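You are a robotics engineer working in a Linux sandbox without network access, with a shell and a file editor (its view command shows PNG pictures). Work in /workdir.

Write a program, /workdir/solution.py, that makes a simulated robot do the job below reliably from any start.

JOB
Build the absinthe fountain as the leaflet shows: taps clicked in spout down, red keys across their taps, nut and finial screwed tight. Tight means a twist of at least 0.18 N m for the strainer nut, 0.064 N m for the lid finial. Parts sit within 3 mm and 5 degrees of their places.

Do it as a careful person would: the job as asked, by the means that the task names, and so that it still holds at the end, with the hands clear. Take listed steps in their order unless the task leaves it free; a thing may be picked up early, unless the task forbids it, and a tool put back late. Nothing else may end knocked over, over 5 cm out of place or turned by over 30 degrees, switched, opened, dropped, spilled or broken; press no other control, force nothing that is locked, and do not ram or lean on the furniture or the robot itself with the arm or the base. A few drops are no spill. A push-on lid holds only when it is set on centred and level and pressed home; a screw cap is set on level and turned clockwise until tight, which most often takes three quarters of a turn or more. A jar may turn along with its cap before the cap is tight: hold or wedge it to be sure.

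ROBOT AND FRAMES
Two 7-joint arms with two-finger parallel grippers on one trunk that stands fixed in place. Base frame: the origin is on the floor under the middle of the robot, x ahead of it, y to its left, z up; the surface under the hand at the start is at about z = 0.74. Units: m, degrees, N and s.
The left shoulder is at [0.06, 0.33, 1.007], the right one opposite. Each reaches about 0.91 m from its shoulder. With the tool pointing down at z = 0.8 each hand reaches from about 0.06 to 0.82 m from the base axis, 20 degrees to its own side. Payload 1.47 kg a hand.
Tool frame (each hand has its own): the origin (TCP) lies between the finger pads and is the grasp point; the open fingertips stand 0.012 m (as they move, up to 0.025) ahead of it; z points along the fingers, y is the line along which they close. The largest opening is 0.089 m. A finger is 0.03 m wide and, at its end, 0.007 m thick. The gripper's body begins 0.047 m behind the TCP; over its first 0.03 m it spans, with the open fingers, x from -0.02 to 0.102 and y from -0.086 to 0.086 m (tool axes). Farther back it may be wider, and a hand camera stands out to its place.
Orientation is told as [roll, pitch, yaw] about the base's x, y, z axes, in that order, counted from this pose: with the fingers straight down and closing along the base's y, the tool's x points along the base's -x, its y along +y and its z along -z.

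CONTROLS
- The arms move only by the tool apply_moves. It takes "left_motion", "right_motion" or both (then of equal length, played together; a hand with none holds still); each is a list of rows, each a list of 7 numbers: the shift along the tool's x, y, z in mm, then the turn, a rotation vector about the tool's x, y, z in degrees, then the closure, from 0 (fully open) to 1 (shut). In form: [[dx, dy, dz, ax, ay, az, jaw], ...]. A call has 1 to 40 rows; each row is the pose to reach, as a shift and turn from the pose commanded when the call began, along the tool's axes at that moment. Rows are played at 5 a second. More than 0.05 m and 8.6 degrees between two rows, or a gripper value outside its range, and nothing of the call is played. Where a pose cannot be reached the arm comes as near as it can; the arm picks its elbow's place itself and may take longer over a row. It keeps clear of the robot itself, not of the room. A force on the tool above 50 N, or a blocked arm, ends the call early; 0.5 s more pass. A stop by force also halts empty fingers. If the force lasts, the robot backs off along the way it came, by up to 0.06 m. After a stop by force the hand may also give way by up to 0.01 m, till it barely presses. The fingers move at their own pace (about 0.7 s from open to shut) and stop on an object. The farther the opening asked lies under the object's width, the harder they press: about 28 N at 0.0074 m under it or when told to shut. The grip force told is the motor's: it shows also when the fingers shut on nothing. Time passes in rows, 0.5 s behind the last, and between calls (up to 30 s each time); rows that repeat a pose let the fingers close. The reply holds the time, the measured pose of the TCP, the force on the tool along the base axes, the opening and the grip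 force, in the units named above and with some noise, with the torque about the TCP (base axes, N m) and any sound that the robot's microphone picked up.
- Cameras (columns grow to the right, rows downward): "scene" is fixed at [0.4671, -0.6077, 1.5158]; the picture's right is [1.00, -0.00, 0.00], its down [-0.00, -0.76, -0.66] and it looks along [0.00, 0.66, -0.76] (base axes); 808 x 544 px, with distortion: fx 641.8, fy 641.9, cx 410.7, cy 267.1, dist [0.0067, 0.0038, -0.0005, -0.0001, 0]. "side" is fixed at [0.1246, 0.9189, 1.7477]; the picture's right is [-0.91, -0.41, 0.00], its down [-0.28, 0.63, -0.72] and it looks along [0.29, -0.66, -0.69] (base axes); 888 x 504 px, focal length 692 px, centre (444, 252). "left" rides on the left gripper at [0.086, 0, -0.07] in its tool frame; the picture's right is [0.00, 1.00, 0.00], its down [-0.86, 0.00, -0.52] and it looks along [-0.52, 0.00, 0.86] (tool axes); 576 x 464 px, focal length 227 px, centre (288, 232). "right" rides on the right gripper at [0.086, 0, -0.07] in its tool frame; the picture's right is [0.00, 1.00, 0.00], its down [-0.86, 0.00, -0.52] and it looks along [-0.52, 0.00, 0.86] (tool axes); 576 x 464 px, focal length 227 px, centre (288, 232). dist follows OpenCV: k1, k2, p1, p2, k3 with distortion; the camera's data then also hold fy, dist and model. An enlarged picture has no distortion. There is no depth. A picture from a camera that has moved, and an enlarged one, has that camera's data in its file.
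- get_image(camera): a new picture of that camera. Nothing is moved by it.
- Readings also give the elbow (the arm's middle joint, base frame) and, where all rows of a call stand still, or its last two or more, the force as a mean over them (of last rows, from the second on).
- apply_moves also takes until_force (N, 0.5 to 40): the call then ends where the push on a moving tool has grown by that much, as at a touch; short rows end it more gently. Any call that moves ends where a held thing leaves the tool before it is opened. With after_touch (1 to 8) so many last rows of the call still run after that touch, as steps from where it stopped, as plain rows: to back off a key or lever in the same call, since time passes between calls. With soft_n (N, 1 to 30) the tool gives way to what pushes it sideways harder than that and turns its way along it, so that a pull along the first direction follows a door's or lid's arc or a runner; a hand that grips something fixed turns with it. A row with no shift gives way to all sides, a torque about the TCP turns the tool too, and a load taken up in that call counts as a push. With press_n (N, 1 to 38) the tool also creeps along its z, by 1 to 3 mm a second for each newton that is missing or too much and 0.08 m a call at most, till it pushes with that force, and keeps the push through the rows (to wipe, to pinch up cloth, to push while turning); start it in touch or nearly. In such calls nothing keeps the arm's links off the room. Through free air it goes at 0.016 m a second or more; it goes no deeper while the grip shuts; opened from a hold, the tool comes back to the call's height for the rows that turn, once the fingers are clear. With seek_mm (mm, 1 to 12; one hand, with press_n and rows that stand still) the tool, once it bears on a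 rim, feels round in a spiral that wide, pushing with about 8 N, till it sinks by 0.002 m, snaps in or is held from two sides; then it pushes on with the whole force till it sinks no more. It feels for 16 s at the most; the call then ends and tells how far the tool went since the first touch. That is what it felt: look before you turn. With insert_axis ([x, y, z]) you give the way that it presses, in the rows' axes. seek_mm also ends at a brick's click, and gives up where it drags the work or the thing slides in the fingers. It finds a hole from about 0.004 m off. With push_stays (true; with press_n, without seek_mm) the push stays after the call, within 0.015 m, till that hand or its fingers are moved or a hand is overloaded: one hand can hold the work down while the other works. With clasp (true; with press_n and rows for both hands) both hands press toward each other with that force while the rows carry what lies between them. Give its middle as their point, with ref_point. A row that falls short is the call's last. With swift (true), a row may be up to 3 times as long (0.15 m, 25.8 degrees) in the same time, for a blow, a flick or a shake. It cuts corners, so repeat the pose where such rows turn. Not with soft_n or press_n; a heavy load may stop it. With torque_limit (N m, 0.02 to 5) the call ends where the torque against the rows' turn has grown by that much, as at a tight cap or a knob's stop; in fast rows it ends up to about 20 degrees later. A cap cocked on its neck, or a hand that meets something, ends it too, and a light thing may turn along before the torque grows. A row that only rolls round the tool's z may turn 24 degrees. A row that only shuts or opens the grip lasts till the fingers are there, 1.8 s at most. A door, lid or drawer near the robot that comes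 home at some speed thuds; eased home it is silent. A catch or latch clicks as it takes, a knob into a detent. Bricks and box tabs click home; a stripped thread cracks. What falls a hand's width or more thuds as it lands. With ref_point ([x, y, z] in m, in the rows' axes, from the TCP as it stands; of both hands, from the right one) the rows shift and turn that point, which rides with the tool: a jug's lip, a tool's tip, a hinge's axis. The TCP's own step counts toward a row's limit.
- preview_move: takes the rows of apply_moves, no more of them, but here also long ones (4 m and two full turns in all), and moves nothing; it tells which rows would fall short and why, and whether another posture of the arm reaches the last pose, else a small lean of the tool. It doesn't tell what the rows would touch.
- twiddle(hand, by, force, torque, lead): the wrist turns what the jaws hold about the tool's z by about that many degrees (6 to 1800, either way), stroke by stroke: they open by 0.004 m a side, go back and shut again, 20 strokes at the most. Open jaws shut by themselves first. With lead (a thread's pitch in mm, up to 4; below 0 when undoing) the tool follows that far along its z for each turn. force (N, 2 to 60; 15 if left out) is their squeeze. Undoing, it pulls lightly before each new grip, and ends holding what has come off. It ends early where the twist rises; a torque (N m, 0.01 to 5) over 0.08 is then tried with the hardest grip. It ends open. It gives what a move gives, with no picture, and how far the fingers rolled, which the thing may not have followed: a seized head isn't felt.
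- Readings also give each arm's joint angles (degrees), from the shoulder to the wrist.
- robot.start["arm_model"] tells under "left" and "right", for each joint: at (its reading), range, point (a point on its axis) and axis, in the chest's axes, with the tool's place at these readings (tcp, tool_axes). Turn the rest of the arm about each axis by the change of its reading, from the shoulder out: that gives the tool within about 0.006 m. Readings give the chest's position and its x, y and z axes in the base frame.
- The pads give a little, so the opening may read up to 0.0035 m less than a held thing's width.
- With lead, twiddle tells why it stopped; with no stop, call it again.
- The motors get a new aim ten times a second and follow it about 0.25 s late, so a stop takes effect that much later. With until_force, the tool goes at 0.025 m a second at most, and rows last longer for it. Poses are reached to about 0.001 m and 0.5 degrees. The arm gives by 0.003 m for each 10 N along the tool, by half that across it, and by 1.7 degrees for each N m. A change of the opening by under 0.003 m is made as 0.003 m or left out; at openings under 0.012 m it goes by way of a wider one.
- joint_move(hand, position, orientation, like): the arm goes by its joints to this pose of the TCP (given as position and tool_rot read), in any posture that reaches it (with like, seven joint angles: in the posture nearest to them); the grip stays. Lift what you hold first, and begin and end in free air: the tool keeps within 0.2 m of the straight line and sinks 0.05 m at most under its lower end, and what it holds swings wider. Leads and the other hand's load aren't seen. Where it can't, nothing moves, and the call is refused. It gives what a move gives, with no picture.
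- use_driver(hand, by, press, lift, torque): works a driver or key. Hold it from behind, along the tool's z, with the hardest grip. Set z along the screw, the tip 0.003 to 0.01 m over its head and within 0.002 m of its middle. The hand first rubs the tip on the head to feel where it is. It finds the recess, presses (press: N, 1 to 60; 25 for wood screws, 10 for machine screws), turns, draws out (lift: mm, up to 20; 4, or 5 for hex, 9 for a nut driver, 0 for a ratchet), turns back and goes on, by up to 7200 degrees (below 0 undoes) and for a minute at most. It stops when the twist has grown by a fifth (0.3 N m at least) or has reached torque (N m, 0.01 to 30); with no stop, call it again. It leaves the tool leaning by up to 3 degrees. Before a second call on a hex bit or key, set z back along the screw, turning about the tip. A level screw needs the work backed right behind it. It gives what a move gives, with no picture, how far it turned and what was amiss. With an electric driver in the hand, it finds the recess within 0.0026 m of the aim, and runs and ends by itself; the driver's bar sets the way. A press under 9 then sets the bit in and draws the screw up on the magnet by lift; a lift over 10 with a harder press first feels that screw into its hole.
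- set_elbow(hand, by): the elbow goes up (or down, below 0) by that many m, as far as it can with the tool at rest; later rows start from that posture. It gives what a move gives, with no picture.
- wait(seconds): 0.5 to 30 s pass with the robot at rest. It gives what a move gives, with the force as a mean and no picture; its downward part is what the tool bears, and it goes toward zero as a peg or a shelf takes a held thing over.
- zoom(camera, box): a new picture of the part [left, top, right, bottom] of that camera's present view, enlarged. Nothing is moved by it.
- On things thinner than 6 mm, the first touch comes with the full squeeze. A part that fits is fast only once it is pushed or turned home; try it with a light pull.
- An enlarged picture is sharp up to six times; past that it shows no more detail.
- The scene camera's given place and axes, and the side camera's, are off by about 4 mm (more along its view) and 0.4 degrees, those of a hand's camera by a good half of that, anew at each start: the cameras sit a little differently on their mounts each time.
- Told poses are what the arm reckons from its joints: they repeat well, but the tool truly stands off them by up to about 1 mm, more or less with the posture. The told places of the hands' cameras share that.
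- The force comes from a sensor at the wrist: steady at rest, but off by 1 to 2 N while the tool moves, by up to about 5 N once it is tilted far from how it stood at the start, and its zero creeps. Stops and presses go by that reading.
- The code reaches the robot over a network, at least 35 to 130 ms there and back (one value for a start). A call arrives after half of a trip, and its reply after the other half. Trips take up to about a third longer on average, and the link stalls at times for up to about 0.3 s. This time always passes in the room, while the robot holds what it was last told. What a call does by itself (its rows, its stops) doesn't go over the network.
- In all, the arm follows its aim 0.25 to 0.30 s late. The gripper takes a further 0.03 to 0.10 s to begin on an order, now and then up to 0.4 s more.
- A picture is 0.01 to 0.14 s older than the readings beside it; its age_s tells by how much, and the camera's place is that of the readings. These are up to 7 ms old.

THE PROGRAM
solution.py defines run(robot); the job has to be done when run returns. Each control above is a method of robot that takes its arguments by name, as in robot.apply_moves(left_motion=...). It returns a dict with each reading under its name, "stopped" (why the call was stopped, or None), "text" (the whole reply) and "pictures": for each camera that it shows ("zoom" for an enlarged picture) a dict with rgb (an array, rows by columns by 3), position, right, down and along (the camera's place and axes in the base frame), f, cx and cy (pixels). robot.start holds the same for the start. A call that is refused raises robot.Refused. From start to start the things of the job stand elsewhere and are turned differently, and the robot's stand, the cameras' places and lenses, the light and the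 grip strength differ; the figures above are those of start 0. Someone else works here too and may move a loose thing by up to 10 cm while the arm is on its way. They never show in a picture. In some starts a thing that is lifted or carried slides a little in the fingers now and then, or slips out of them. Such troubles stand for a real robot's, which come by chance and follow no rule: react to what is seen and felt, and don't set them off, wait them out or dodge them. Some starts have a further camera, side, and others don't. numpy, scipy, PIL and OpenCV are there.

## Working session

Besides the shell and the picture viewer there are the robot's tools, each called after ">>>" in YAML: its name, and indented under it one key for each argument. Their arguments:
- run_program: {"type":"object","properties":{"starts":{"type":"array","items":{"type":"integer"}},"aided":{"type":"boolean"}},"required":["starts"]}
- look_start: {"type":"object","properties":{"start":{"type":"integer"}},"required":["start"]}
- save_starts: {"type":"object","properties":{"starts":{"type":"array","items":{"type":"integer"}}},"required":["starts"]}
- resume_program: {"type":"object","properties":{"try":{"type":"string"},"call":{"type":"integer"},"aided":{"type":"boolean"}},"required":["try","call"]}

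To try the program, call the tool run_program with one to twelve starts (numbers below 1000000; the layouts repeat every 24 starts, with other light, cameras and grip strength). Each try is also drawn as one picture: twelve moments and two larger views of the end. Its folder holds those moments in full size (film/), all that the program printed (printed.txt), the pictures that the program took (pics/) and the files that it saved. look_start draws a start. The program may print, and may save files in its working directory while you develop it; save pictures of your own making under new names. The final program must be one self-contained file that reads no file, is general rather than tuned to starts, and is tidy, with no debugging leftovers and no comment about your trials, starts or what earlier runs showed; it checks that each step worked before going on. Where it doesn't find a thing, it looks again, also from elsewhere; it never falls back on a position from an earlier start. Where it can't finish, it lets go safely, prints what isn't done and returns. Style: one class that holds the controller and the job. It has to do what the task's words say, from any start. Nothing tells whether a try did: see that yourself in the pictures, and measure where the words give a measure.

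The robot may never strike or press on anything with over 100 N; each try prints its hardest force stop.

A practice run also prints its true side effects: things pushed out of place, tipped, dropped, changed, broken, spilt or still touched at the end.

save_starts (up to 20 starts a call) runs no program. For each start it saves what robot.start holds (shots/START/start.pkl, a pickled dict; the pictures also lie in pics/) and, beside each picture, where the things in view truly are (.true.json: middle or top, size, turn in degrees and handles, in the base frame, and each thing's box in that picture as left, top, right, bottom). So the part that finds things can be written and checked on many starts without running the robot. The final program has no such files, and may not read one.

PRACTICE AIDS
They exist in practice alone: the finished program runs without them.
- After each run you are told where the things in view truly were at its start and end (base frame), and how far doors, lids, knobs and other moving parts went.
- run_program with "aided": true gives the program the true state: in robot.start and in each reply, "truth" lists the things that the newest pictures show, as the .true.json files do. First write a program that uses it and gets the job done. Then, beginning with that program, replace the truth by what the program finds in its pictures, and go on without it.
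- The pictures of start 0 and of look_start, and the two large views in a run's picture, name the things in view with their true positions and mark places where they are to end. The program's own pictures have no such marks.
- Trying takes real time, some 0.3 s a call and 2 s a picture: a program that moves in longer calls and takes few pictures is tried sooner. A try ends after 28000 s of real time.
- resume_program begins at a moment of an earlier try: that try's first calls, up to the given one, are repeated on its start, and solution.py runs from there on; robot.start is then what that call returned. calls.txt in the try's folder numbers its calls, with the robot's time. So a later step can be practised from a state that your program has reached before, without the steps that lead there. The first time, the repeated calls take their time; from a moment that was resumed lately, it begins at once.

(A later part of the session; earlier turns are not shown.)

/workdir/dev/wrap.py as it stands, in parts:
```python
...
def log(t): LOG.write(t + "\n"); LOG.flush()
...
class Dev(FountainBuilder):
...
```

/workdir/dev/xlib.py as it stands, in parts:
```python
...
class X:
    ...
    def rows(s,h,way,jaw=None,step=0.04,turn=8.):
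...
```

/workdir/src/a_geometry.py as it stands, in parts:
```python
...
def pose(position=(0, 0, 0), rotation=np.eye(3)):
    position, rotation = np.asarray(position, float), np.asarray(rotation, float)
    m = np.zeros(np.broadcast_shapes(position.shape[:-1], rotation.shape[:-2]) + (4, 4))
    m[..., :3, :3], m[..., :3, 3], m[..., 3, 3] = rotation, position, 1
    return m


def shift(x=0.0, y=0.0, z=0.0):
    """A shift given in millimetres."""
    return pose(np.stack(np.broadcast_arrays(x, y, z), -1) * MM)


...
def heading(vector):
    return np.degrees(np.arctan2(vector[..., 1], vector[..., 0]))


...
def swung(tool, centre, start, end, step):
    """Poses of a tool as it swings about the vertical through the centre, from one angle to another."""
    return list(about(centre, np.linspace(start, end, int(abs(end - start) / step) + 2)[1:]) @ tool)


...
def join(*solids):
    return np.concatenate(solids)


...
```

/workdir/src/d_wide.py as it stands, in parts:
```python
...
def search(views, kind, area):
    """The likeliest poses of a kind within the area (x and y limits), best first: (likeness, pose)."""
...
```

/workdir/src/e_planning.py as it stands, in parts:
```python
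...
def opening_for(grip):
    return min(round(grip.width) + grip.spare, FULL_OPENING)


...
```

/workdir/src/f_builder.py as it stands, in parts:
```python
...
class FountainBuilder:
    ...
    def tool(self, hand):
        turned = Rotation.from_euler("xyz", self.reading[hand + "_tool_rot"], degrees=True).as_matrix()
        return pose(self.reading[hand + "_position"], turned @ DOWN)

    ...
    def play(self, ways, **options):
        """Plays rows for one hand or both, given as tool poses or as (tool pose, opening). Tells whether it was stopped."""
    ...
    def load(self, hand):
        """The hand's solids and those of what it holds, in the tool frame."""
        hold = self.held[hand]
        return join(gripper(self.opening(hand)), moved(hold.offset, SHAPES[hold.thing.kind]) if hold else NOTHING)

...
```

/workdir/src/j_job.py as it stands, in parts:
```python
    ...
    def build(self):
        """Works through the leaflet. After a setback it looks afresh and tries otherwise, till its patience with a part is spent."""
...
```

View /workdir/tmp/s.png

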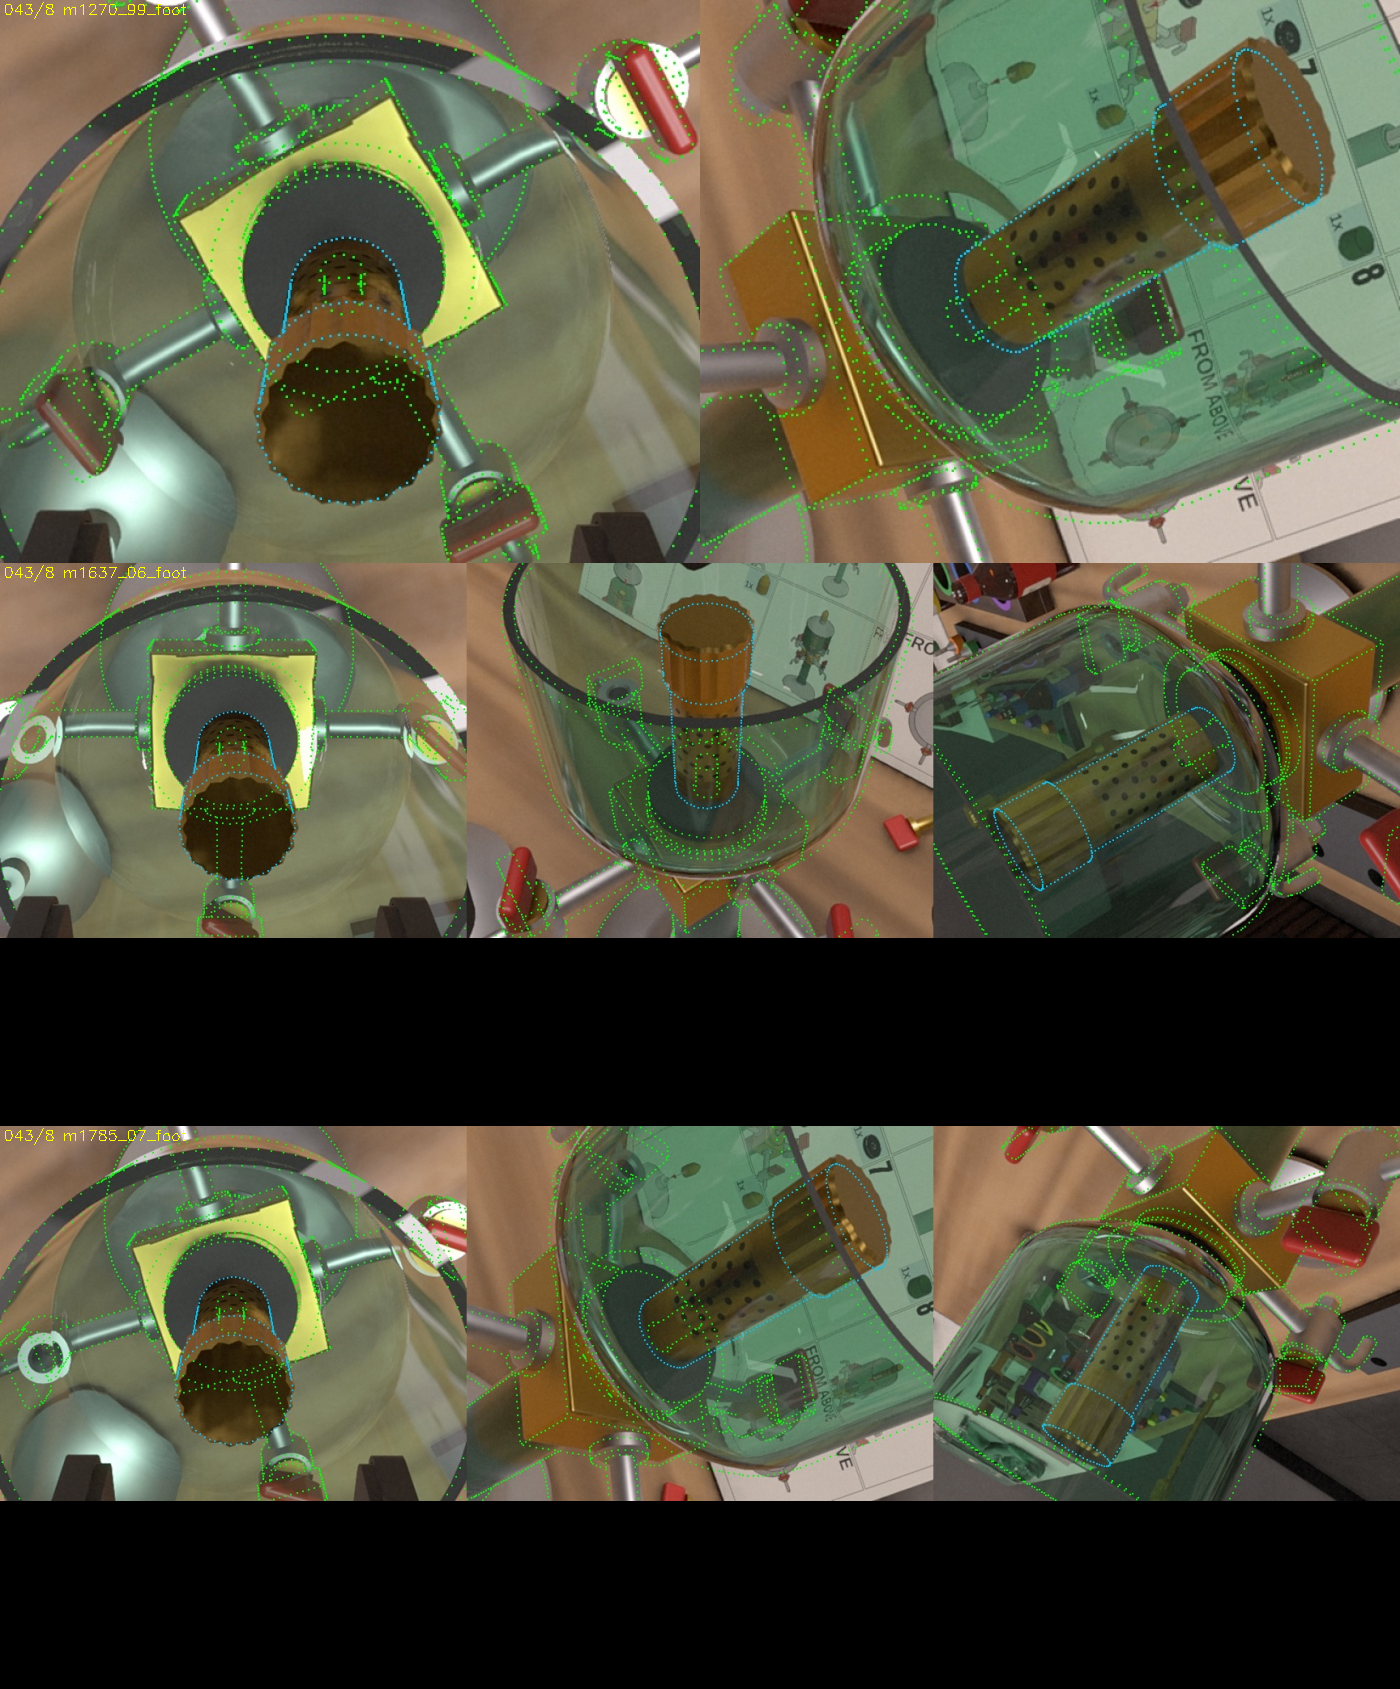

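```bash
cd /workdir && cat dev/build.py; cat > dev/x_nut.py <<'EOF'
def tline(L):
    out = []
    for t in L.get("truth") or []:
        n = t.get("name", "")
        if any(k in n for k in ("key", "hub", "nut", "bowl", "foot", "lid")) and "holder" not in n:
            m = t.get("middle") or t.get("top")
            if m[2] > 0.8 or "key" in n: out.append(f"{n.split()[-1][:3]}:{m[2]*1000:.0f}/{t.get('turn', t.get('turned'))}")
    return " ".join(out)
def main(b):
    L = b.robot._r.get_image(camera="scene"); log(str(L["truth"][:2]))
    cmd = b.command
    def command(control, **kw):
        r = cmd(control, **kw)
        if control == "wait": log(f"      M {b.reading['left_moment']} {b.reading['right_moment']}")
        elif control == "apply_moves": log("      T " + tline(b.robot._r.get_image(camera="scene")))
        if b.robot.n > 1440: raise KeyboardInterrupt
        return r
    b.command = command
    b.build()
EOF
python3 dev/build.py doubt=0.5 state=runs/043_start8/s1258_nut.pkl main=dev/x_nut.py; python3 - <<'EOF'
import json,glob
f=sorted(glob.glob('/workdir/shots/*/pics/*scene.true.json'))[0]; d=json.load(open(f)); print(type(d), (d if isinstance(d,list) else list(d.items()))[:1])
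EOF
```

```text
"""build.py [final] [until=kind] [state=runs/.../sNNNN_kind.pkl] [main=dev/file.py]"""
import sys,glob,zlib,base64
o=dict(a.split('=') if '=' in a else (a,1) for a in sys.argv[1:])
s=''.join(open(f).read() for f in sorted(glob.glob('/workdir/src/*.py')))
if 'final' not in o:
    s+=open('/workdir/dev/wrap.py').read()
    if 'until' in o: s+=f"UNTIL={o['until']!r}\n"
    if 'doubt' in o: s+=f"STOP_DOUBT={o['doubt']}\n"
    if 'state' in o: s+=f"STATE={base64.b64encode(zlib.compress(open(glob.glob(o['state'])[0],'rb').read())).decode()!r}\n"
    if 'main' in o: s+=open(o['main']).read()
compile(s,'solution.py','exec'); open('/workdir/solution.py','w').write(s); print(len(s),'bytes',s.count('\n'),'lines')
175228 bytes 2191 lines
<class 'dict'> [('time_s', 0.0)]
```

```bash
cd /workdir && python3 - <<'EOF'
import json,glob
f=sorted(glob.glob('/workdir/shots/*/pics/*scene.true.json'))[0]; d=json.load(open(f)); print(list(d)); print(str([v for v in d.values() if isinstance(v,list)][0][:1])[:600])
EOF
```

```text
['time_s', 'things']
[{'name': 'stem sleeve', 'centre': [0.747, 0.102, 0.79], 'size': [0.032, 0.032, 0.1], 'yaw': -127.0, 'tilt': 0, 'foot_top_z': [0.74, 0.84], 'box': [578, 201, 612, 261]}]
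```

```bash
cd /workdir && sed -i 's/t.get("middle") or t.get("top")/t.get("centre") or t.get("top")/; s/t.get(.turn., t.get(.turned.))/t.get("yaw")/' dev/x_nut.py && sed -i "s/{t.get(\"yaw\")}/{t.get('yaw')}/" dev/x_nut.py && sed -i 's/for t in L.get("truth") or \[\]:/T = L.get("truth") or []\n    for t in (T.get("things", []) if isinstance(T, dict) else T):/; s/log(str(L\["truth"\]\[:2\]))/log(str(L["truth"])[:300])/' dev/x_nut.py && head -10 dev/x_nut.py && python3 dev/build.py doubt=0.5 state=runs/043_start8/s1258_nut.pkl main=dev/x_nut.py
```

```text
def tline(L):
    out = []
    T = L.get("truth") or []
    for t in (T.get("things", []) if isinstance(T, dict) else T):
        n = t.get("name", "")
        if any(k in n for k in ("key", "hub", "nut", "bowl", "foot", "lid")) and "holder" not in n:
            m = t.get("centre") or t.get("top")
            if m[2] > 0.8 or "key" in n: out.append(f"{n.split()[-1][:3]}:{m[2]*1000:.0f}/{t.get('yaw')}")
    return " ".join(out)
def main(b):
175272 bytes 2192 lines
```

>>> resume_program:
  try: "043_start8"
  call: 1258
  aided: true

```text
start 8: the program ran to its end; ended at 2555 s after 1 calls; force stops 0; side effects: none; picture: runs/044_start8/film.png
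truly, at the start (base frame, m): stem sleeve middle [0.637, -0.027, 0.79], turned -6.0 degrees; tap hub middle [0.635, -0.116, 0.755], turned 0.0 degrees; tap key middle [0.525, -0.083, 0.756], turned 171.0 degrees; tap key middle [0.693, -0.236, 0.756], turned -102.0 degrees; tap key middle [0.68, -0.191, 0.756], turned -71.0 degrees; tap key middle [0.496, 0.086, 0.756], turned 32.0 degrees; bowl seal middle [0.879, -0.082, 0.744], turned -26.0 degrees; fountain bowl middle [0.684, 0.292, 0.782], turned -163.0 degrees; fountain lid middle [0.546, 0.247, 0.765], turned 94.0 degrees; drip tap middle [0.414, 0.322, 0.761], turned -91.0 degrees; drip tap middle [0.413, 0.27, 0.761], turned -91.0 degrees; drip tap middle [0.412, 0.218, 0.761], turned -91.0 degrees; drip tap middle [0.411, 0.166, 0.761], turned -91.0 degrees; strainer nut middle [0.742, 0.045, 0.752], turned -99.0 degrees; lid finial middle [0.707, -0.096, 0.751], turned 118.0 degrees; tap holder middle [0.418, 0.244, 0.748], turned -91.0 degrees
truly, at the end (base frame, m): stem sleeve middle [0.621, 0.091, 0.83], turned -11.0 degrees; tap hub middle [0.62, 0.09, 0.895], turned 0.0 degrees; tap key middle [0.621, 0.162, 0.906], turned 4.0 degrees; tap key middle [0.406, 0.081, 0.747], turned -74.0 degrees; tap key middle [0.621, 0.019, 0.906], turned 3.0 degrees; tap key middle [0.692, 0.091, 0.906], turned 91.0 degrees; bowl seal middle [0.621, 0.09, 0.914], turned -17.0 degrees; fountain bowl middle [0.621, 0.091, 0.961], turned -168.0 degrees; fountain lid middle [0.546, 0.247, 0.765], turned 94.0 degrees; drip tap middle [0.556, 0.09, 0.886], turned -90.0 degrees; drip tap middle [0.62, 0.15, 0.889], turned -180.0 degrees; drip tap middle [0.62, 0.031, 0.889], turned 0.0 degrees; drip tap middle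 [0.68, 0.09, 0.889], turned 90.0 degrees; strainer nut middle [0.62, 0.09, 0.964], turned -58.0 degrees; lid finial middle [0.707, -0.096, 0.751], turned 118.0 degrees; carrying post middle [0.42, 0.535, 0.825], turned 90.0 degrees

    ~~~~~~~~~~~^^^^^^^^^^^^^^^^^^^^^^^^^^^^^^^^^^^^^^^^^^^^^^^^^^^^^^^^^^^^^^^^^^^^^^
AttributeError: Can't get local object 'main.<locals>.command'

calls 1258 real 2024 cpu 2
```

```bash
cd /workdir && python3 - <<'EOF'
s=open('dev/x_nut.py').read()
s=s.replace("cmd = b.command\n    def command(control, **kw):\n        r = cmd(control, **kw)","def command(self, control, **kw):\n        r = FountainBuilder.command(self, control, **kw)").replace("b.command = command","Dev.command = command")
open('dev/x_nut.py','w').write(s)
EOF
python3 dev/build.py doubt=0.5 state=runs/043_start8/s1258_nut.pkl main=dev/x_nut.py
```

```text
175286 bytes 2191 lines
```

>>> resume_program:
  try: "043_start8"
  call: 1258
  aided: true

```text
start 8: the program ran to its end; ended at 2916 s after 249 calls; force stops 0; side effects: af nut is still touched; picture: runs/045_start8/film.png
truly, at the start (base frame, m): stem sleeve middle [0.637, -0.027, 0.79], turned -6.0 degrees; tap hub middle [0.635, -0.116, 0.755], turned 0.0 degrees; tap key middle [0.525, -0.083, 0.756], turned 171.0 degrees; tap key middle [0.693, -0.236, 0.756], turned -102.0 degrees; tap key middle [0.68, -0.191, 0.756], turned -71.0 degrees; tap key middle [0.496, 0.086, 0.756], turned 32.0 degrees; bowl seal middle [0.879, -0.082, 0.744], turned -26.0 degrees; fountain bowl middle [0.684, 0.292, 0.782], turned -163.0 degrees; fountain lid middle [0.546, 0.247, 0.765], turned 94.0 degrees; drip tap middle [0.414, 0.322, 0.761], turned -91.0 degrees; drip tap middle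 [0.413, 0.27, 0.761], turned -91.0 degrees; drip tap middle [0.412, 0.218, 0.761], turned -91.0 degrees; drip tap middle [0.411, 0.166, 0.761], turned -91.0 degrees; strainer nut middle [0.742, 0.045, 0.752], turned -99.0 degrees; lid finial middle [0.707, -0.096, 0.751], turned 118.0 degrees; tap holder middle [0.418, 0.244, 0.748], turned -91.0 degrees
truly, at the end (base frame, m): stem sleeve middle [0.621, 0.09, 0.83], turned -13.0 degrees; tap hub middle [0.62, 0.09, 0.895], turned -4.0 degrees; tap key middle [0.625, 0.162, 0.906], turned 3.0 degrees; tap key middle [0.406, 0.081, 0.747], turned -74.0 degrees; tap key middle [0.572, -0.007, 0.747], turned -74.0 degrees; tap key middle [0.692, 0.086, 0.906], turned 102.0 degrees; bowl seal middle [0.621, 0.089, 0.914], turned -22.0 degrees; fountain bowl middle [0.621, 0.09, 0.961], turned -174.0 degrees; fountain lid middle [0.546, 0.247, 0.765], turned 94.0 degrees; drip tap middle [0.479, -0.062, 0.749], turned 148.0 degrees; drip tap middle [0.624, 0.149, 0.889], turned 176.0 degrees; drip tap middle [0.617, 0.031, 0.889], turned -4.0 degrees; drip tap middle [0.68, 0.086, 0.889], turned 86.0 degrees; strainer nut middle [0.62, 0.09, 0.957], turned 33.0 degrees; lid finial middle [0.707, -0.096, 0.751], turned 118.0 degrees; fountain foot middle [0.62, 0.09, 0.837], turned -91.0 degrees
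calls 1441 real 831 cpu 18
```

```bash
cd /workdir && python3 - <<'EOF'
import re
L=open('runs/045_start8/log.txt').read().split('\n')
out=[];last=None;M=[]
for l in L:
    if l.startswith('#') and 'apply' in l:
        m=re.search(r'^(#\d+ \S+).*?(\{.*?\})? l p=\S+ r=\[\S+,(\S+)\] F=(\S+) M=(\S+) w=(\S+) ?(.{0,12})',l)
        if m: last=f"{m[1]} {(m[2] or '')[:8]} yaw={m[3]} F={m[4]} M={m[5]} w={m[6]} {m[7]}"
    elif l.strip().startswith('T '): out.append(f"{last} |{l.strip()[1:].replace('key:','k').replace('906/','')}")
    elif l.strip().startswith('M '): M.append(l.split('[')[1].split(']')[0].replace(' ',''))
    elif 'twist' in l: out.append('     '+' '.join(M[-6:])); M=[]
print('\n'.join(o[:175] for o in out[5:12]+['...']+out[34:]))
EOF
```

```text
#1278 2598.9  yaw=150.2 F=[-0.1,0.2,-0.2] M=[-0.04,0.0,0.03] w=25.6   | hub:895/0.0 k4.0 k747/-74.0 k3.0 k91.0 sea:914/-17.0 bow:961/-168.0 nut:964/-58.0 foo:837/-90.0
#1279 2602.1 {'swift' yaw=-139.7 F=[-0.9,0.3,0.4] M=[0.07,0.08,0.03] w=25.6   | hub:895/0.0 k4.0 k747/-74.0 k3.0 k91.0 sea:914/-17.0 bow:961/-168.0 nut:964/-58.0 foo:837/-90.0
#1280 2607.7 {'torque yaw=100.2 F=[1.0,2.3,2.8] M=[-0.01,0.08,0.01] w=25.6   | hub:895/0.0 k4.0 k747/-74.0 k3.0 k91.0 sea:914/-17.0 bow:961/-168.0 nut:964/-178.0 foo:837/-90.0
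#1281 2611.5 {'swift' yaw=-139.7 F=[-0.5,-0.9,-0.2] M=[-0.01,0.05,0.03] w=25.6   | hub:895/0.0 k4.0 k747/-74.0 k3.0 k91.0 sea:914/-17.0 bow:961/-168.0 nut:964/-178.0 foo:837/-
#1282 2617.6 {'torque yaw=100.2 F=[0.9,2.3,-0.2] M=[0.02,0.06,0.05] w=25.6   | hub:895/0.0 k4.0 k747/-74.0 k3.0 k91.0 sea:914/-17.0 bow:961/-168.0 nut:963/62.0 foo:837/-90.0
#1283 2621.4 {'swift' yaw=-139.7 F=[0.6,-0.4,-0.8] M=[0.0,0.07,0.04] w=25.9   | hub:895/0.0 k4.0 k747/-74.0 k3.0 k91.0 sea:914/-17.0 bow:961/-168.0 nut:963/62.0 foo:837/-90.0
#1284 2627.0 {'torque yaw=100.0 F=[-0.2,-0.2,0.0] M=[0.01,0.02,0.04] w=25.9   | hub:895/0.0 k4.0 k747/-74.0 k3.0 k91.0 sea:914/-17.0 bow:961/-168.0 nut:963/-58.0 foo:837/-90.0
...
#1307 2733.8 {'swift' yaw=-139.6 F=[3.4,-1.3,-0.6] M=[-0.02,0.09,0.01] w=25.9   | hub:895/0.0 k4.0 k747/-74.0 k3.0 k91.0 sea:914/-17.0 bow:961/-168.0 nut:958/62.0 foo:837/-90.
#1308 2740.2 {'torque yaw=100.2 F=[4.1,-3.1,-0.3] M=[0.0,0.11,0.06] w=25.9   | hub:895/0.0 k4.0 k747/-74.0 k3.0 k91.0 sea:914/-17.0 bow:961/-168.0 nut:958/-58.0 foo:837/-90.0
#1309 2744.4 {'swift' yaw=-139.8 F=[1.7,-1.1,0.0] M=[-0.06,-0.01,0.01] w=25.6   | hub:895/0.0 k4.0 k747/-74.0 k3.0 k91.0 sea:914/-18.0 bow:961/-168.0 nut:958/-58.0 foo:837/-90
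#1310 2750.4 {'torque yaw=100.1 F=[4.3,-2.4,-0.1] M=[0.01,0.06,0.06] w=25.6   | hub:895/0.0 k4.0 k747/-74.0 k3.0 k91.0 sea:914/-18.0 bow:961/-168.0 nut:958/-178.0 foo:837/-90.
#1311 2754.6 {'swift' yaw=-140.0 F=[3.2,-1.6,-1.0] M=[-0.02,0.08,0.01] w=25.6   | hub:895/0.0 k4.0 k747/-74.0 k3.0 k91.0 sea:914/-18.0 bow:961/-168.0 nut:958/-178.0 foo:837/-9
#1312 2761.2 {'torque yaw=114.6 F=[1.3,-0.2,-0.4] M=[-0.01,0.1,-0.01] w=25.6 stopped in r | hub:895/0.0 k4.0 k747/-74.0 k3.0 k91.0 sea:914/-18.0 bow:961/-168.0 nut:957/77.0 fo
#1313 2763.4  yaw=114.6 F=[0.1,0.3,-0.4] M=[-0.06,0.04,0.02] w=40.3   | hub:895/0.0 k4.0 k747/-74.0 k3.0 k91.0 sea:914/-18.0 bow:961/-168.0 nut:957/77.0 foo:837/-90.0
     -0.04,0.07,0.02 -0.06,0.04,0.03 -0.05,0.04,0.02 -0.05,0.04,0.02 -0.04,0.04,0.02 -0.03,0.05,0.03
#1320 2771.8  yaw=114.6 F=[0.3,0.3,-0.4] M=[-0.06,0.05,0.04] w=25.6   | hub:895/0.0 k4.0 k747/-74.0 k3.0 k91.0 sea:914/-18.0 bow:961/-168.0 nut:957/77.0 foo:837/-90.0
#1321 2772.8  yaw=110.5 F=[-2.5,2.6,0.7] M=[-0.03,0.06,0.05] w=25.6   | hub:895/0.0 k4.0 k747/-74.0 k3.0 k91.0 sea:914/-18.0 bow:961/-168.0 nut:957/73.0 foo:837/-90.0
     -0.02,0.08,0.03 -0.01,0.08,0.03 -0.03,0.08,0.03 -0.01,0.09,0.03 -0.01,0.1,0.02 0.01,0.1,0.01
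#1328 2783.1 {'swift' yaw=-139.9 F=[-2.9,1.2,-0.3] M=[0.07,0.02,0.04] w=25.6   | hub:895/0.0 k4.0 k747/-74.0 k3.0 k91.0 sea:914/-18.0 bow:961/-168.0 nut:957/73.0 foo:837/-90.0
#1329 2784.8 {'torque yaw=-157.4 F=[2.4,1.2,-0.7] M=[-0.05,-0.1,0.04] w=25.6 stopped in r | hub:895/-2.0 k6.0 k747/-74.0 k759/-20.0 k93.0 sea:914/-19.0 bow:961/-169.0 nut:957/
#1330 2786.1  yaw=-157.7 F=[0.1,0.0,-0.6] M=[0.01,0.04,0.02] w=40.3   | hub:895/-2.0 k6.0 k747/-74.0 k747/-73.0 k93.0 sea:914/-19.0 bow:961/-169.0 nut:957/84.0 foo:837/-91.0
     -0.01,0.05,0.02 0.0,0.05,0.02 0.0,0.05,0.02 0.0,0.06,0.02 0.0,0.05,0.02 -0.02,0.05,0.02
#1337 2794.6  yaw=-157.7 F=[0.1,0.1,-0.5] M=[-0.01,0.04,0.02] w=25.6   | hub:895/-2.0 k6.0 k747/-74.0 k747/-73.0 k93.0 sea:914/-19.0 bow:961/-169.0 nut:957/84.0 foo:837/-91.0
#1338 2796.3  yaw=-161.7 F=[-0.3,0.1,-1.1] M=[0.02,-0.06,0.03] w=25.6   | hub:895/-2.0 k6.0 k747/-74.0 k747/-73.0 k93.0 sea:914/-19.0 bow:961/-169.0 nut:957/80.0 foo:837/-91.0
     0.03,-0.01,0.03 0.05,0.0,0.03 0.04,-0.01,0.04 0.03,0.0,0.04 0.03,-0.02,0.04 0.04,0.01,0.04
#1345 2806.6 {'swift' yaw=-140.3 F=[0.2,-0.2,1.7] M=[0.03,0.06,0.03] w=25.6   | hub:895/-2.0 k6.0 k747/-74.0 k747/-73.0 k93.0 sea:914/-19.0 bow:961/-169.0 nut:957/80.0 foo:837
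#1346 2808.8 {'torque yaw=-170.6 F=[1.0,0.5,0.2] M=[-0.02,0.03,-0.13] w=25.6 stopped in r | hub:895/-2.0 k6.0 k747/-74.0 k747/-73.0 k93.0 sea:914/-19.0 bow:961/-169.0 nut:957/
#1347 2810.2  yaw=-170.5 F=[0.4,0.4,-0.4] M=[-0.04,0.09,0.01] w=40.3   | hub:895/-2.0 k6.0 k747/-74.0 k747/-73.0 k93.0 sea:914/-19.0 bow:961/-169.0 nut:957/50.0 foo:837/-91.0
     -0.05,0.1,0.01 -0.03,0.1,0.01 -0.03,0.08,0.01 -0.05,0.11,0.0 -0.06,0.09,0.01 -0.03,0.08,0.01
#1354 2818.4  yaw=-170.5 F=[0.1,0.4,0.0] M=[-0.01,0.07,0.01] w=25.6   | hub:895/-2.0 k6.0 k747/-74.0 k747/-73.0 k93.0 sea:914/-19.0 bow:961/-169.0 nut:957/50.0 foo:837/-91.0
#1355 2819.4  yaw=-173.9 F=[-0.2,-0.4,0.5] M=[0.03,0.05,0.18] w=25.6   | hub:895/-2.0 k6.0 k747/-74.0 k747/-73.0 k93.0 sea:914/-19.0 bow:961/-169.0 nut:957/46.0 foo:837/-91.0
     0.01,0.04,0.08 0.01,0.01,0.07 0.02,0.04,0.06 0.02,0.04,0.06 0.0,0.04,0.05 0.01,0.03,0.06
#1362 2827.2  yaw=-177.9 F=[0.2,0.3,1.9] M=[0.01,0.07,0.15] w=25.6   | hub:895/-2.0 k6.0 k747/-74.0 k747/-73.0 k93.0 sea:914/-19.0 bow:961/-170.0 nut:957/42.0 foo:837/-91.0
     -0.01,0.09,0.09 -0.02,0.07,0.08 -0.02,0.07,0.06 0.0,0.08,0.06 -0.02,0.07,0.07 -0.02,0.07,0.06
#1369 2835.0  yaw=178.4 F=[1.7,-0.3,1.5] M=[-0.02,-0.06,0.18] w=25.9   | hub:895/-1.0 k5.0 k747/-74.0 k747/-73.0 k104.0 sea:914/-19.0 bow:961/-170.0 nut:957/44.0 foo:837/-91.0
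     -0.08,-0.08,0.1 -0.06,-0.07,0.09 -0.06,-0.08,0.07 -0.03,-0.08,0.07 -0.01,-0.07,0.08 -0.03,-0.09,0.06
#1376 2842.9  yaw=174.2 F=[1.3,0.2,0.1] M=[-0.04,0.0,0.25] w=25.9   | hub:895/-2.0 k5.0 k747/-74.0 k747/-74.0 k104.0 sea:914/-19.0 bow:961/-170.0 nut:957/40.0 foo:837/-91.0
     -0.08,0.03,0.12 -0.07,0.02,0.1 -0.07,0.04,0.11 -0.03,0.03,0.09 -0.03,0.02,0.08 -0.03,0.01,0.07
#1383 2850.7  yaw=170.4 F=[2.7,-1.3,-0.4] M=[0.05,0.05,0.27] w=25.6   | hub:895/-2.0 k5.0 k747/-74.0 k747/-74.0 k104.0 sea:914/-20.0 bow:961/-170.0 nut:957/40.0 foo:837/-91.0
     0.03,0.04,0.19 0.03,0.04,0.14 0.05,0.03,0.12 0.05,0.02,0.1 0.03,0.03,0.11 0.02,0.02,0.1
#1390 2858.5  yaw=166.4 F=[1.0,-0.4,-0.7] M=[-0.03,0.03,0.3] w=25.6   | hub:895/-2.0 k4.0 k747/-74.0 k747/-74.0 k104.0 sea:914/-20.0 bow:961/-171.0 nut:957/40.0 foo:837/-91.0
     -0.06,0.02,0.16 -0.03,0.02,0.14 -0.04,0.01,0.12 -0.04,-0.01,0.11 -0.06,0.0,0.08 -0.05,0.01,0.07
#1397 2866.2  yaw=162.2 F=[0.2,-0.6,-0.6] M=[0.07,0.03,0.36] w=25.3   | hub:895/-2.0 k4.0 k747/-74.0 k747/-74.0 k103.0 sea:914/-20.0 bow:961/-171.0 nut:957/39.0 foo:837/-91.0
     0.03,0.02,0.23 -0.03,0.03,0.17 0.03,0.02,0.15 0.09,0.02,0.11 0.0,0.07,0.11 0.0,0.02,0.12
#1404 2874.2  yaw=158.5 F=[-0.1,-0.5,-0.7] M=[-0.04,-0.08,0.38] w=25.6   | hub:895/-2.0 k4.0 k747/-74.0 k747/-74.0 k103.0 sea:914/-21.0 bow:961/-172.0 nut:957/38.0 foo:837/-91
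     0.01,0.04,0.17 -0.06,0.05,0.16 0.01,0.01,0.15 0.01,0.04,0.15 -0.04,0.05,0.11 -0.02,0.05,0.09
#1411 2882.1  yaw=154.6 F=[0.3,-0.4,-0.6] M=[-0.02,0.01,0.52] w=25.6   | hub:895/-3.0 k4.0 k747/-74.0 k747/-74.0 k103.0 sea:914/-21.0 bow:961/-172.0 nut:957/36.0 foo:837/-91.0
     -0.06,0.02,0.27 -0.09,-0.02,0.2 -0.02,-0.03,0.16 -0.05,-0.01,0.17 -0.07,0.0,0.15 -0.01,-0.03,0.11
#1418 2889.9  yaw=150.4 F=[-0.6,-0.3,-0.5] M=[-0.08,0.06,0.4] w=25.9   | hub:895/-3.0 k3.0 k747/-74.0 k747/-74.0 k103.0 sea:914/-21.0 bow:961/-173.0 nut:957/35.0 foo:837/-91.0
     -0.06,0.05,0.21 -0.08,0.05,0.17 -0.08,0.07,0.15 -0.05,0.03,0.14 -0.01,0.02,0.12 0.02,0.04,0.1
#1425 2897.7  yaw=146.5 F=[0.1,0.3,-0.9] M=[-0.11,0.01,0.31] w=25.9   | hub:895/-3.0 k3.0 k747/-74.0 k747/-74.0 k102.0 sea:914/-22.0 bow:961/-173.0 nut:957/34.0 foo:837/-91.0
     -0.11,0.03,0.23 -0.08,0.02,0.21 -0.13,0.05,0.15 -0.04,0.02,0.12 -0.1,0.06,0.12 -0.06,0.0,0.11
#1432 2905.4  yaw=142.1 F=[0.1,-0.3,-0.5] M=[0.02,0.08,0.32] w=25.6   | hub:895/-3.0 k3.0 k747/-74.0 k747/-74.0 k102.0 sea:914/-22.0 bow:961/-174.0 nut:957/34.0 foo:837/-91.0
     0.04,0.07,0.17 0.03,0.09,0.16 0.03,0.07,0.16 -0.03,0.08,0.14 0.06,0.05,0.13 0.08,0.07,0.11
#1439 2913.3  yaw=138.4 F=[-0.1,-0.6,-0.6] M=[-0.07,0.07,0.3] w=25.6   | hub:895/-4.0 k3.0 k747/-74.0 k747/-74.0 k102.0 sea:914/-22.0 bow:961/-174.0 nut:957/34.0 foo:837/-91.0
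```

```bash
cd /workdir && cat > dev/x_nut2.py <<'EOF'
def tr(b):
    T = b.robot._r.get_image(camera="scene")["truth"]; T = T.get("things", []) if isinstance(T, dict) else T
    d = {}
    for t in T:
        n = t["name"].split()[-1]; m = t.get("centre") or t.get("top")
        if n in ("key", "hub", "nut", "bowl", "foot", "seal", "sleeve") and m[2] > 0.8: d.setdefault(n, []).append(int(t["yaw"]))
    return d
def turn_tight(self, stance, thing):
    hand, swing, opening = stance.hand, stance.arc, opening_for(stance.grip)
    S = Record(tool=self.aim[hand], at=0.0); centre = thing.pose[:3, 3]
    def regrip(to):
        back = [self.aim[hand]] * 2 + swung(S.tool, centre, S.at, to, 22)
        self.play({hand: [(row, opening) for row in back + back[-1:] * 2] + [(back[-1], 0)] * 2}, swift=True); S.at = to
    def stroke(by, rate, **o):
        to = S.at - by; rows = swung(S.tool, centre, S.at, to, rate)
        for i in range(0, len(rows), 40):
            r = self.play({hand: rows[i:i + 40]}, **o)
            if r: break
        a = heading(self.aim[hand][:3, :3] @ S.tool[0, :3]); d = S.at - a; S.at = a
        return d
    def note(tag, d): log(f"X {tag} hand {d:.0f} M {self.reading[hand+'_moment']} F {self.reading[hand+'_ft_force']} " + str(tr(self)).replace("'", "").replace(" ", ""))
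    for k in range(16):
        regrip(swing.first); S.tool = shift(z=-0.37) @ S.tool; stroke(swing.first - swing.last, 7)
    note("near", 0)
    regrip(swing.first); y = tr(self)["nut"][0]; note("pre", stroke((y - 115) % 360, 7))
    press = dict(press_n=6, insert_axis=(-self.aim[hand][2, :3]).tolist())
    for name, rate, o in VARIANTS * 3:
        regrip(swing.first)
        if name == "press": o = dict(o, press_n=8, insert_axis=(-self.aim[hand][2, :3]).tolist())
        note(name, stroke(100, rate, **o))
        regrip(swing.last); y = tr(self)["nut"][0]
        note("   undo", stroke(-np.clip(115 - y, 5, 110), 7))
    raise KeyboardInterrupt
VARIANTS = [("slow", 2, dict(torque_limit=0.25)), ("fast", 7, dict(torque_limit=0.25)), ("press", 7, dict(torque_limit=0.25)), ("swift", 20, dict(torque_limit=0.2, swift=True))]
Dev.turn_tight = turn_tight
def main(b): b.build()
EOF
python3 dev/build.py doubt=0.5 state=runs/043_start8/s1258_nut.pkl main=dev/x_nut2.py; grep -n "def swung" -A6 src/a_geometry.py
```

```text
176500 bytes 2208 lines
82:def swung(tool, centre, start, end, step):
83-    """Poses of a tool as it swings about the vertical through the centre, from one angle to another."""
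84-    return list(about(centre, np.linspace(start, end, int(abs(end - start) / step) + 2)[1:]) @ tool)
85-
86-
87-def between(a, b, step, swing):
88-    """Poses along the straight way from a to b, at most step (m) and swing (degrees) apart."""
```

>>> resume_program:
  try: "043_start8"
  call: 1258
  aided: true

```text
start 8: the program ran to its end; ended at 2873 s after 141 calls; force stops 0; side effects: af nut is still touched; picture: runs/046_start8/film.png
truly, at the start (base frame, m): stem sleeve middle [0.637, -0.027, 0.79], turned -6.0 degrees; tap hub middle [0.635, -0.116, 0.755], turned 0.0 degrees; tap key middle [0.525, -0.083, 0.756], turned 171.0 degrees; tap key middle [0.693, -0.236, 0.756], turned -102.0 degrees; tap key middle [0.68, -0.191, 0.756], turned -71.0 degrees; tap key middle [0.496, 0.086, 0.756], turned 32.0 degrees; bowl seal middle [0.879, -0.082, 0.744], turned -26.0 degrees; fountain bowl middle [0.684, 0.292, 0.782], turned -163.0 degrees; fountain lid middle [0.546, 0.247, 0.765], turned 94.0 degrees; drip tap middle [0.414, 0.322, 0.761], turned -91.0 degrees; drip tap middle [0.413, 0.27, 0.761], turned -91.0 degrees; drip tap middle [0.412, 0.218, 0.761], turned -91.0 degrees; drip tap middle [0.411, 0.166, 0.761], turned -91.0 degrees; strainer nut middle [0.742, 0.045, 0.752], turned -99.0 degrees; lid finial middle [0.707, -0.096, 0.751], turned 118.0 degrees; tap holder middle [0.418, 0.244, 0.748], turned -91.0 degrees
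truly, at the end (base frame, m): stem sleeve middle [0.621, 0.096, 0.83], turned 79.0 degrees; tap hub middle [0.622, 0.096, 0.895], turned 91.0 degrees; tap key middle [0.551, 0.094, 0.906], turned 96.0 degrees; tap key middle [0.406, 0.081, 0.747], turned -74.0 degrees; tap key middle [0.693, 0.098, 0.906], turned 100.0 degrees; tap key middle [0.62, 0.168, 0.906], turned -177.0 degrees; bowl seal middle [0.622, 0.097, 0.914], turned 75.0 degrees; fountain bowl middle [0.621, 0.096, 0.961], turned -75.0 degrees; fountain lid middle [0.546, 0.247, 0.765], turned 94.0 degrees; drip tap middle [0.622, 0.031, 0.886], turned 0.0 degrees; drip tap middle [0.562, 0.094, 0.889], turned -89.0 degrees; drip tap middle [0.681, 0.097, 0.889], turned 91.0 degrees; drip tap middle [0.62, 0.155, 0.889], turned -179.0 degrees; strainer nut middle [0.622, 0.096, 0.957], turned 118.0 degrees; lid finial middle [0.707, -0.096, 0.751], turned 118.0 degrees; fountain foot middle [0.622, 0.096, 0.837], turned -1.0 degrees
calls 1360 real 665 cpu 12
```

```bash
cd /workdir && grep "^X\|Error\|SETBACK" runs/046_start8/log.txt | cut -c1-170
```

```text
X near hand 0 M [-0.07, 0.08, 0.06] F [3.3, -2.2, 0.0] {sleeve:[-11],hub:[0],key:[4,3,91],seal:[-17],bowl:[-168],nut:[-179],foot:[-90]}
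X pre hand 67 M [-0.02, 0.13, 0.04] F [2.7, -2.5, -0.8] {sleeve:[-11],hub:[0],key:[4,3,91],seal:[-17],bowl:[-168],nut:[115],foot:[-90]}
X slow hand 64 M [-0.02, 0.11, -0.11] F [0.2, -0.2, -0.6] {sleeve:[-11],hub:[0],key:[4,2,91],seal:[-18],bowl:[-169],nut:[51],foot:[-90]}
X    undo hand -64 M [-0.01, 0.06, 0.01] F [0.4, -0.2, 1.9] {sleeve:[-11],hub:[0],key:[4,2,91],seal:[-18],bowl:[-169],nut:[115],foot:[-90]}
X fast hand 76 M [0.01, 0.1, -0.21] F [1.1, 1.1, -0.7] {sleeve:[-11],hub:[0],key:[4,6,90],seal:[-18],bowl:[-169],nut:[45],foot:[-90]}
X    undo hand -70 M [-0.03, 0.09, 0.0] F [1.4, 1.4, 2.1] {sleeve:[-11],hub:[0],key:[4,6,90],seal:[-18],bowl:[-169],nut:[115],foot:[-90]}
X press hand 99 M [-0.02, 0.24, 0.2] F [-4.8, 3.9, 7.4] {sleeve:[-11],hub:[0],key:[4,6,90],seal:[-18],bowl:[-169],nut:[17],foot:[-90]}
X    undo hand -98 M [-0.03, 0.04, -0.34] F [0.7, 2.9, -0.6] {sleeve:[-11],hub:[0],key:[4,7,91],seal:[-18],bowl:[-168],nut:[18],foot:[-90]}
X swift hand 3 M [-0.06, 0.0, -0.29] F [-0.2, 3.3, 0.3] {sleeve:[-11],hub:[0],key:[5,7,91],seal:[-17],bowl:[-168],nut:[18],foot:[-89]}
X    undo hand -97 M [0.02, 0.06, -0.24] F [-3.5, 4.3, 0.5] {sleeve:[9],hub:[20],key:[24,27,111],seal:[2],bowl:[-148],nut:[38],foot:[-70]}
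X slow hand 7 M [-0.02, 0.06, -0.28] F [-0.7, 1.1, -0.5] {sleeve:[3],hub:[14],key:[18,21,105],seal:[-3],bowl:[-154],nut:[33],foot:[-76]}
X    undo hand -82 M [-0.1, -0.06, -0.43] F [2.9, -2.9, -0.9] {sleeve:[22],hub:[33],key:[37,41,124],seal:[16],bowl:[-134],nut:[54],foot:[-57]}
X fast hand 8 M [0.16, 0.03, -0.14] F [1.9, -0.3, -0.5] {sleeve:[17],hub:[28],key:[33,36,119],seal:[11],bowl:[-139],nut:[49],foot:[-62]}
X    undo hand -66 M [0.01, 0.05, -0.27] F [3.7, 1.2, -0.7] {sleeve:[20],hub:[32],key:[36,39,123],seal:[14],bowl:[-136],nut:[53],foot:[-59]}
X press hand 1 M [0.04, 0.07, -0.26] F [-0.2, 0.0, -0.3] {sleeve:[20],hub:[32],key:[36,39,123],seal:[14],bowl:[-136],nut:[51],foot:[-59]}
X    undo hand -64 M [-0.06, 0.07, -0.26] F [2.2, 1.5, -0.7] {sleeve:[20],hub:[32],key:[36,39,123],seal:[15],bowl:[-135],nut:[52],foot:[-59]}
X swift hand 1 M [0.08, -0.01, -0.28] F [2.3, 0.0, -1.2] {sleeve:[21],hub:[32],key:[37,40,123],seal:[15],bowl:[-134],nut:[52],foot:[-59]}
X    undo hand -63 M [-0.07, -0.05, -0.29] F [2.3, 4.7, 0.3] {sleeve:[30],hub:[41],key:[46,49],seal:[24],bowl:[-125],nut:[62],foot:[-50]}
X slow hand 43 M [0.08, 0.02, -0.26] F [0.5, 0.5, -1.0] {sleeve:[-11],hub:[0],key:[4,8,91],seal:[-17],bowl:[-166],nut:[21],foot:[-91]}
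X    undo hand -94 M [0.13, 0.16, -0.1] F [-7.4, -0.4, 0.9] {sleeve:[8],hub:[20],key:[25,28,111],seal:[3],bowl:[-146],nut:[43],foot:[-71]}
X fast hand 10 M [-0.04, 0.1, -0.36] F [-0.5, 1.8, -0.6] {sleeve:[5],hub:[17],key:[22,25,108],seal:[0],bowl:[-149],nut:[40],foot:[-74]}
X    undo hand -75 M [0.01, -0.08, -0.07] F [6.0, -0.1, -0.5] {sleeve:[74],hub:[86],key:[91,95],seal:[69],bowl:[-80],nut:[114],foot:[-6]}
X press hand 4 M [0.05, -0.01, -0.33] F [-0.3, 0.4, -0.1] {sleeve:[74],hub:[86],key:[91,95],seal:[69],bowl:[-80],nut:[110],foot:[-6]}
X    undo hand -5 M [-0.12, 0.14, -0.22] F [4.6, 4.0, -0.7] {sleeve:[77],hub:[89],key:[94,98,-179],seal:[73],bowl:[-77],nut:[114],foot:[-3]}
X swift hand 0 M [0.07, 0.11, -0.18] F [-1.4, 0.7, -0.2] {sleeve:[78],hub:[90],key:[94,98,-179],seal:[73],bowl:[-76],nut:[116],foot:[-2]}
X    undo hand -5 M [-0.11, 0.04, -0.23] F [5.0, 1.0, -0.5] {sleeve:[79],hub:[91],key:[96,100,-177],seal:[75],bowl:[-75],nut:[118],foot:[-1]}
```

```bash
cd /workdir && for d in runs/03[3-9]* runs/04[01]*; do echo $d $(grep -c torque_limit $d/log.txt 2>/dev/null) $(grep -o "step [a-z]*" $d/log.txt 2>/dev/null | cut -d' ' -f2 | uniq | tr '\n' ' '); done; ls dev/*.py | xargs -n1 basename | tr '\n' ' '
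```

```text
runs/033_start0
runs/034_start0
runs/035_start0
runs/036_start0
runs/037_start0
runs/037_start1
runs/037_start2
runs/037_start3
runs/037_start4
runs/037_start5
runs/037_start6
runs/037_start7
runs/038_start1 0 foot sleeve
runs/038_start4 0 foot sleeve
runs/039_start1 0
runs/040_start1 0 foot sleeve
runs/040_start4 0 foot sleeve
runs/041_start1 0 foot sleeve hub tap
runs/041_start4 0 foot sleeve hub tap
build.py e1.py e10.py e11.py e12.py e13.py e14.py e15.py e16.py e17.py e18.py e19.py e2.py e20.py e21.py e22.py e23.py e24.py e25.py e26.py e27.py e28.py e29.py e3.py e30.py e4.py e5.py e6.py e7.py e8.py e9.py ed.py geo.py kin.py lg.py lib.py m1.py prof.py sh.py shapefit.py sheet.py show.py t.py t2.py t3.py wrap.py x_nut.py x_nut2.py xlib.py y.py 
```

```bash
cd /workdir && grep -l -i "torque" runs/0[0-3]*/printed.txt runs/0[0-3]*/calls.txt 2>/dev/null | head; grep -l "torque_limit\|twiddle" dev/e*.py
```

```text
runs/029_start0/printed.txt
dev/e22.py
dev/e23.py
dev/e28.py
```

```bash
cd /workdir && cat dev/e28.py | cut -c1-200 | head -50; for d in runs/02[6-9]* runs/03[0-5]*; do echo $d $(wc -l < $d/printed.txt) $(head -c 100 $d/printed.txt | tr '\n' ' '); done
```

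```text
def run(robot):
    x=Y(robot,{'left':0.5,'right':1}); F=np.array([0.6086,0.0394,0.74]); h='right'; x.sl=40
    arc=lambda G,a,b,s,j:[(spin(G,F,t),j) for t in np.linspace(a,b,int(math.ceil(abs(b-a)/s))+1)[1:]]
    G=x.aim[h]
    x.play(h,[(G,1)]*5,press_n=4,insert_axis=[float(v) for v in G[:3,:3].T@-UP])
    G=x.aim[h]
    x.play(h,arc(G,0,20,5,1)); x.play(h,arc(G,20,-35,5,1))
    x.grip(h,0.04); x.go(h,sh(x.aim[h],UP*0.04)); x.pic(h,'f0',F+UP*0.31,0.04)
    Q=Qy(-146,30); G=pose(F+at(UP*(0.305+0.012),Q,0.020),Q); x.go(h,sh(G,UP*0.04)); x.pic(h,'f1',F+UP*0.31,0.04); x.go(h,G,hold=1)
    o=1-0.034/0.0887
    x.play(h,arc(G,0,40,8,o)); x.grip(h,0)
    for i in range(36):
        r=x.play(h,arc(G,40,-40,5,1)+[(spin(G,F,-40),1)],torque_limit=0.05,say=(i%4==0))
        if r['stopped']: x.say(h); break
        G=sh(G,-UP*0.001*80/360)
        x.play(h,[(x.aim[h],o)]*2+arc(G,-40,40,20,o)+[(spin(G,F,40),o)]*2+[(spin(G,F,40),1)]*2,say=False,swift=True)
    print('strokes',i);x.pic(h,'f2',F+UP*0.31,0.04)
runs/026_start0 29 t=279.0 right p=[0.4191, -0.2999, 1.1] r=[-0.2, 19.9, -146.2] F=[0.0, 0.3, -0.5] M=[-0.03, 0.02, -0.
runs/027_start0 17 t=279.0 right p=[0.4191, -0.2999, 1.1] r=[-0.2, 19.9, -146.2] F=[0.0, 0.3, -0.5] M=[-0.03, 0.02, -0.
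runs/028_start0 51 t=316.7 right p=[0.6039, 0.0365, 1.0108] r=[0.0, 20.1, -146.1] F=[-0.1, 0.0, -0.6] M=[0.01, 0.0, 0.0
runs/029_start0 26 316.0 r z=1.0116 e=[-0.3 -0.2 0.3] a=[ 0.1 -0.1 -0.1] F=[-0.1, 0.1, -0.6] M=[-0.01, 0.0, -0.01] w=0
runs/030_start0 27 473.4 r z=0.9943 e=[0. 0. 0.] a=[0. 0. 0.] F=[-0.2, 0.2, -0.2] M=[-0.02, -0.04, -0.02] w=0.0365 475
runs/031_start0 6 514.4 l z=1.1263 e=[ 0.3 0.7 -0.8] a=[0. 0. 0.] F=[-0.4, -0.7, -0.7] M=[0.09, -0.06, 0.02] w=0.0452
runs/032_start0 24 526.7 r z=0.8225 e=[-0.1 0.1 0.5] a=[0. 0. 0.] F=[-0.3, 0.2, 0.0] M=[-0.02, -0.02, -0.03] w=0.04
runs/033_start0 27 526.7 r z=0.8226 e=[-0.1 0.1 0.5] a=[0. 0. 0.] F=[-0.3, 0.2, 0.0] M=[-0.02, -0.02, -0.03] w=0.04
runs/034_start0 11 532.5 r z=0.8486 e=[-0.3 0.1 0.4] a=[ 0.1 -0.3 -0.1] F=[-0.4, 0.2, -0.1] M=[-0.01, -0.04, -0.05] w
runs/035_start0 12 553.1 r z=1.0608 e=[-0.5 -0.3 -5.4] a=[-0.1 0.2 -0. ] F=[-1.2, -0.5, -1.8] M=[-0.08, 0.12, -0.03] w
```

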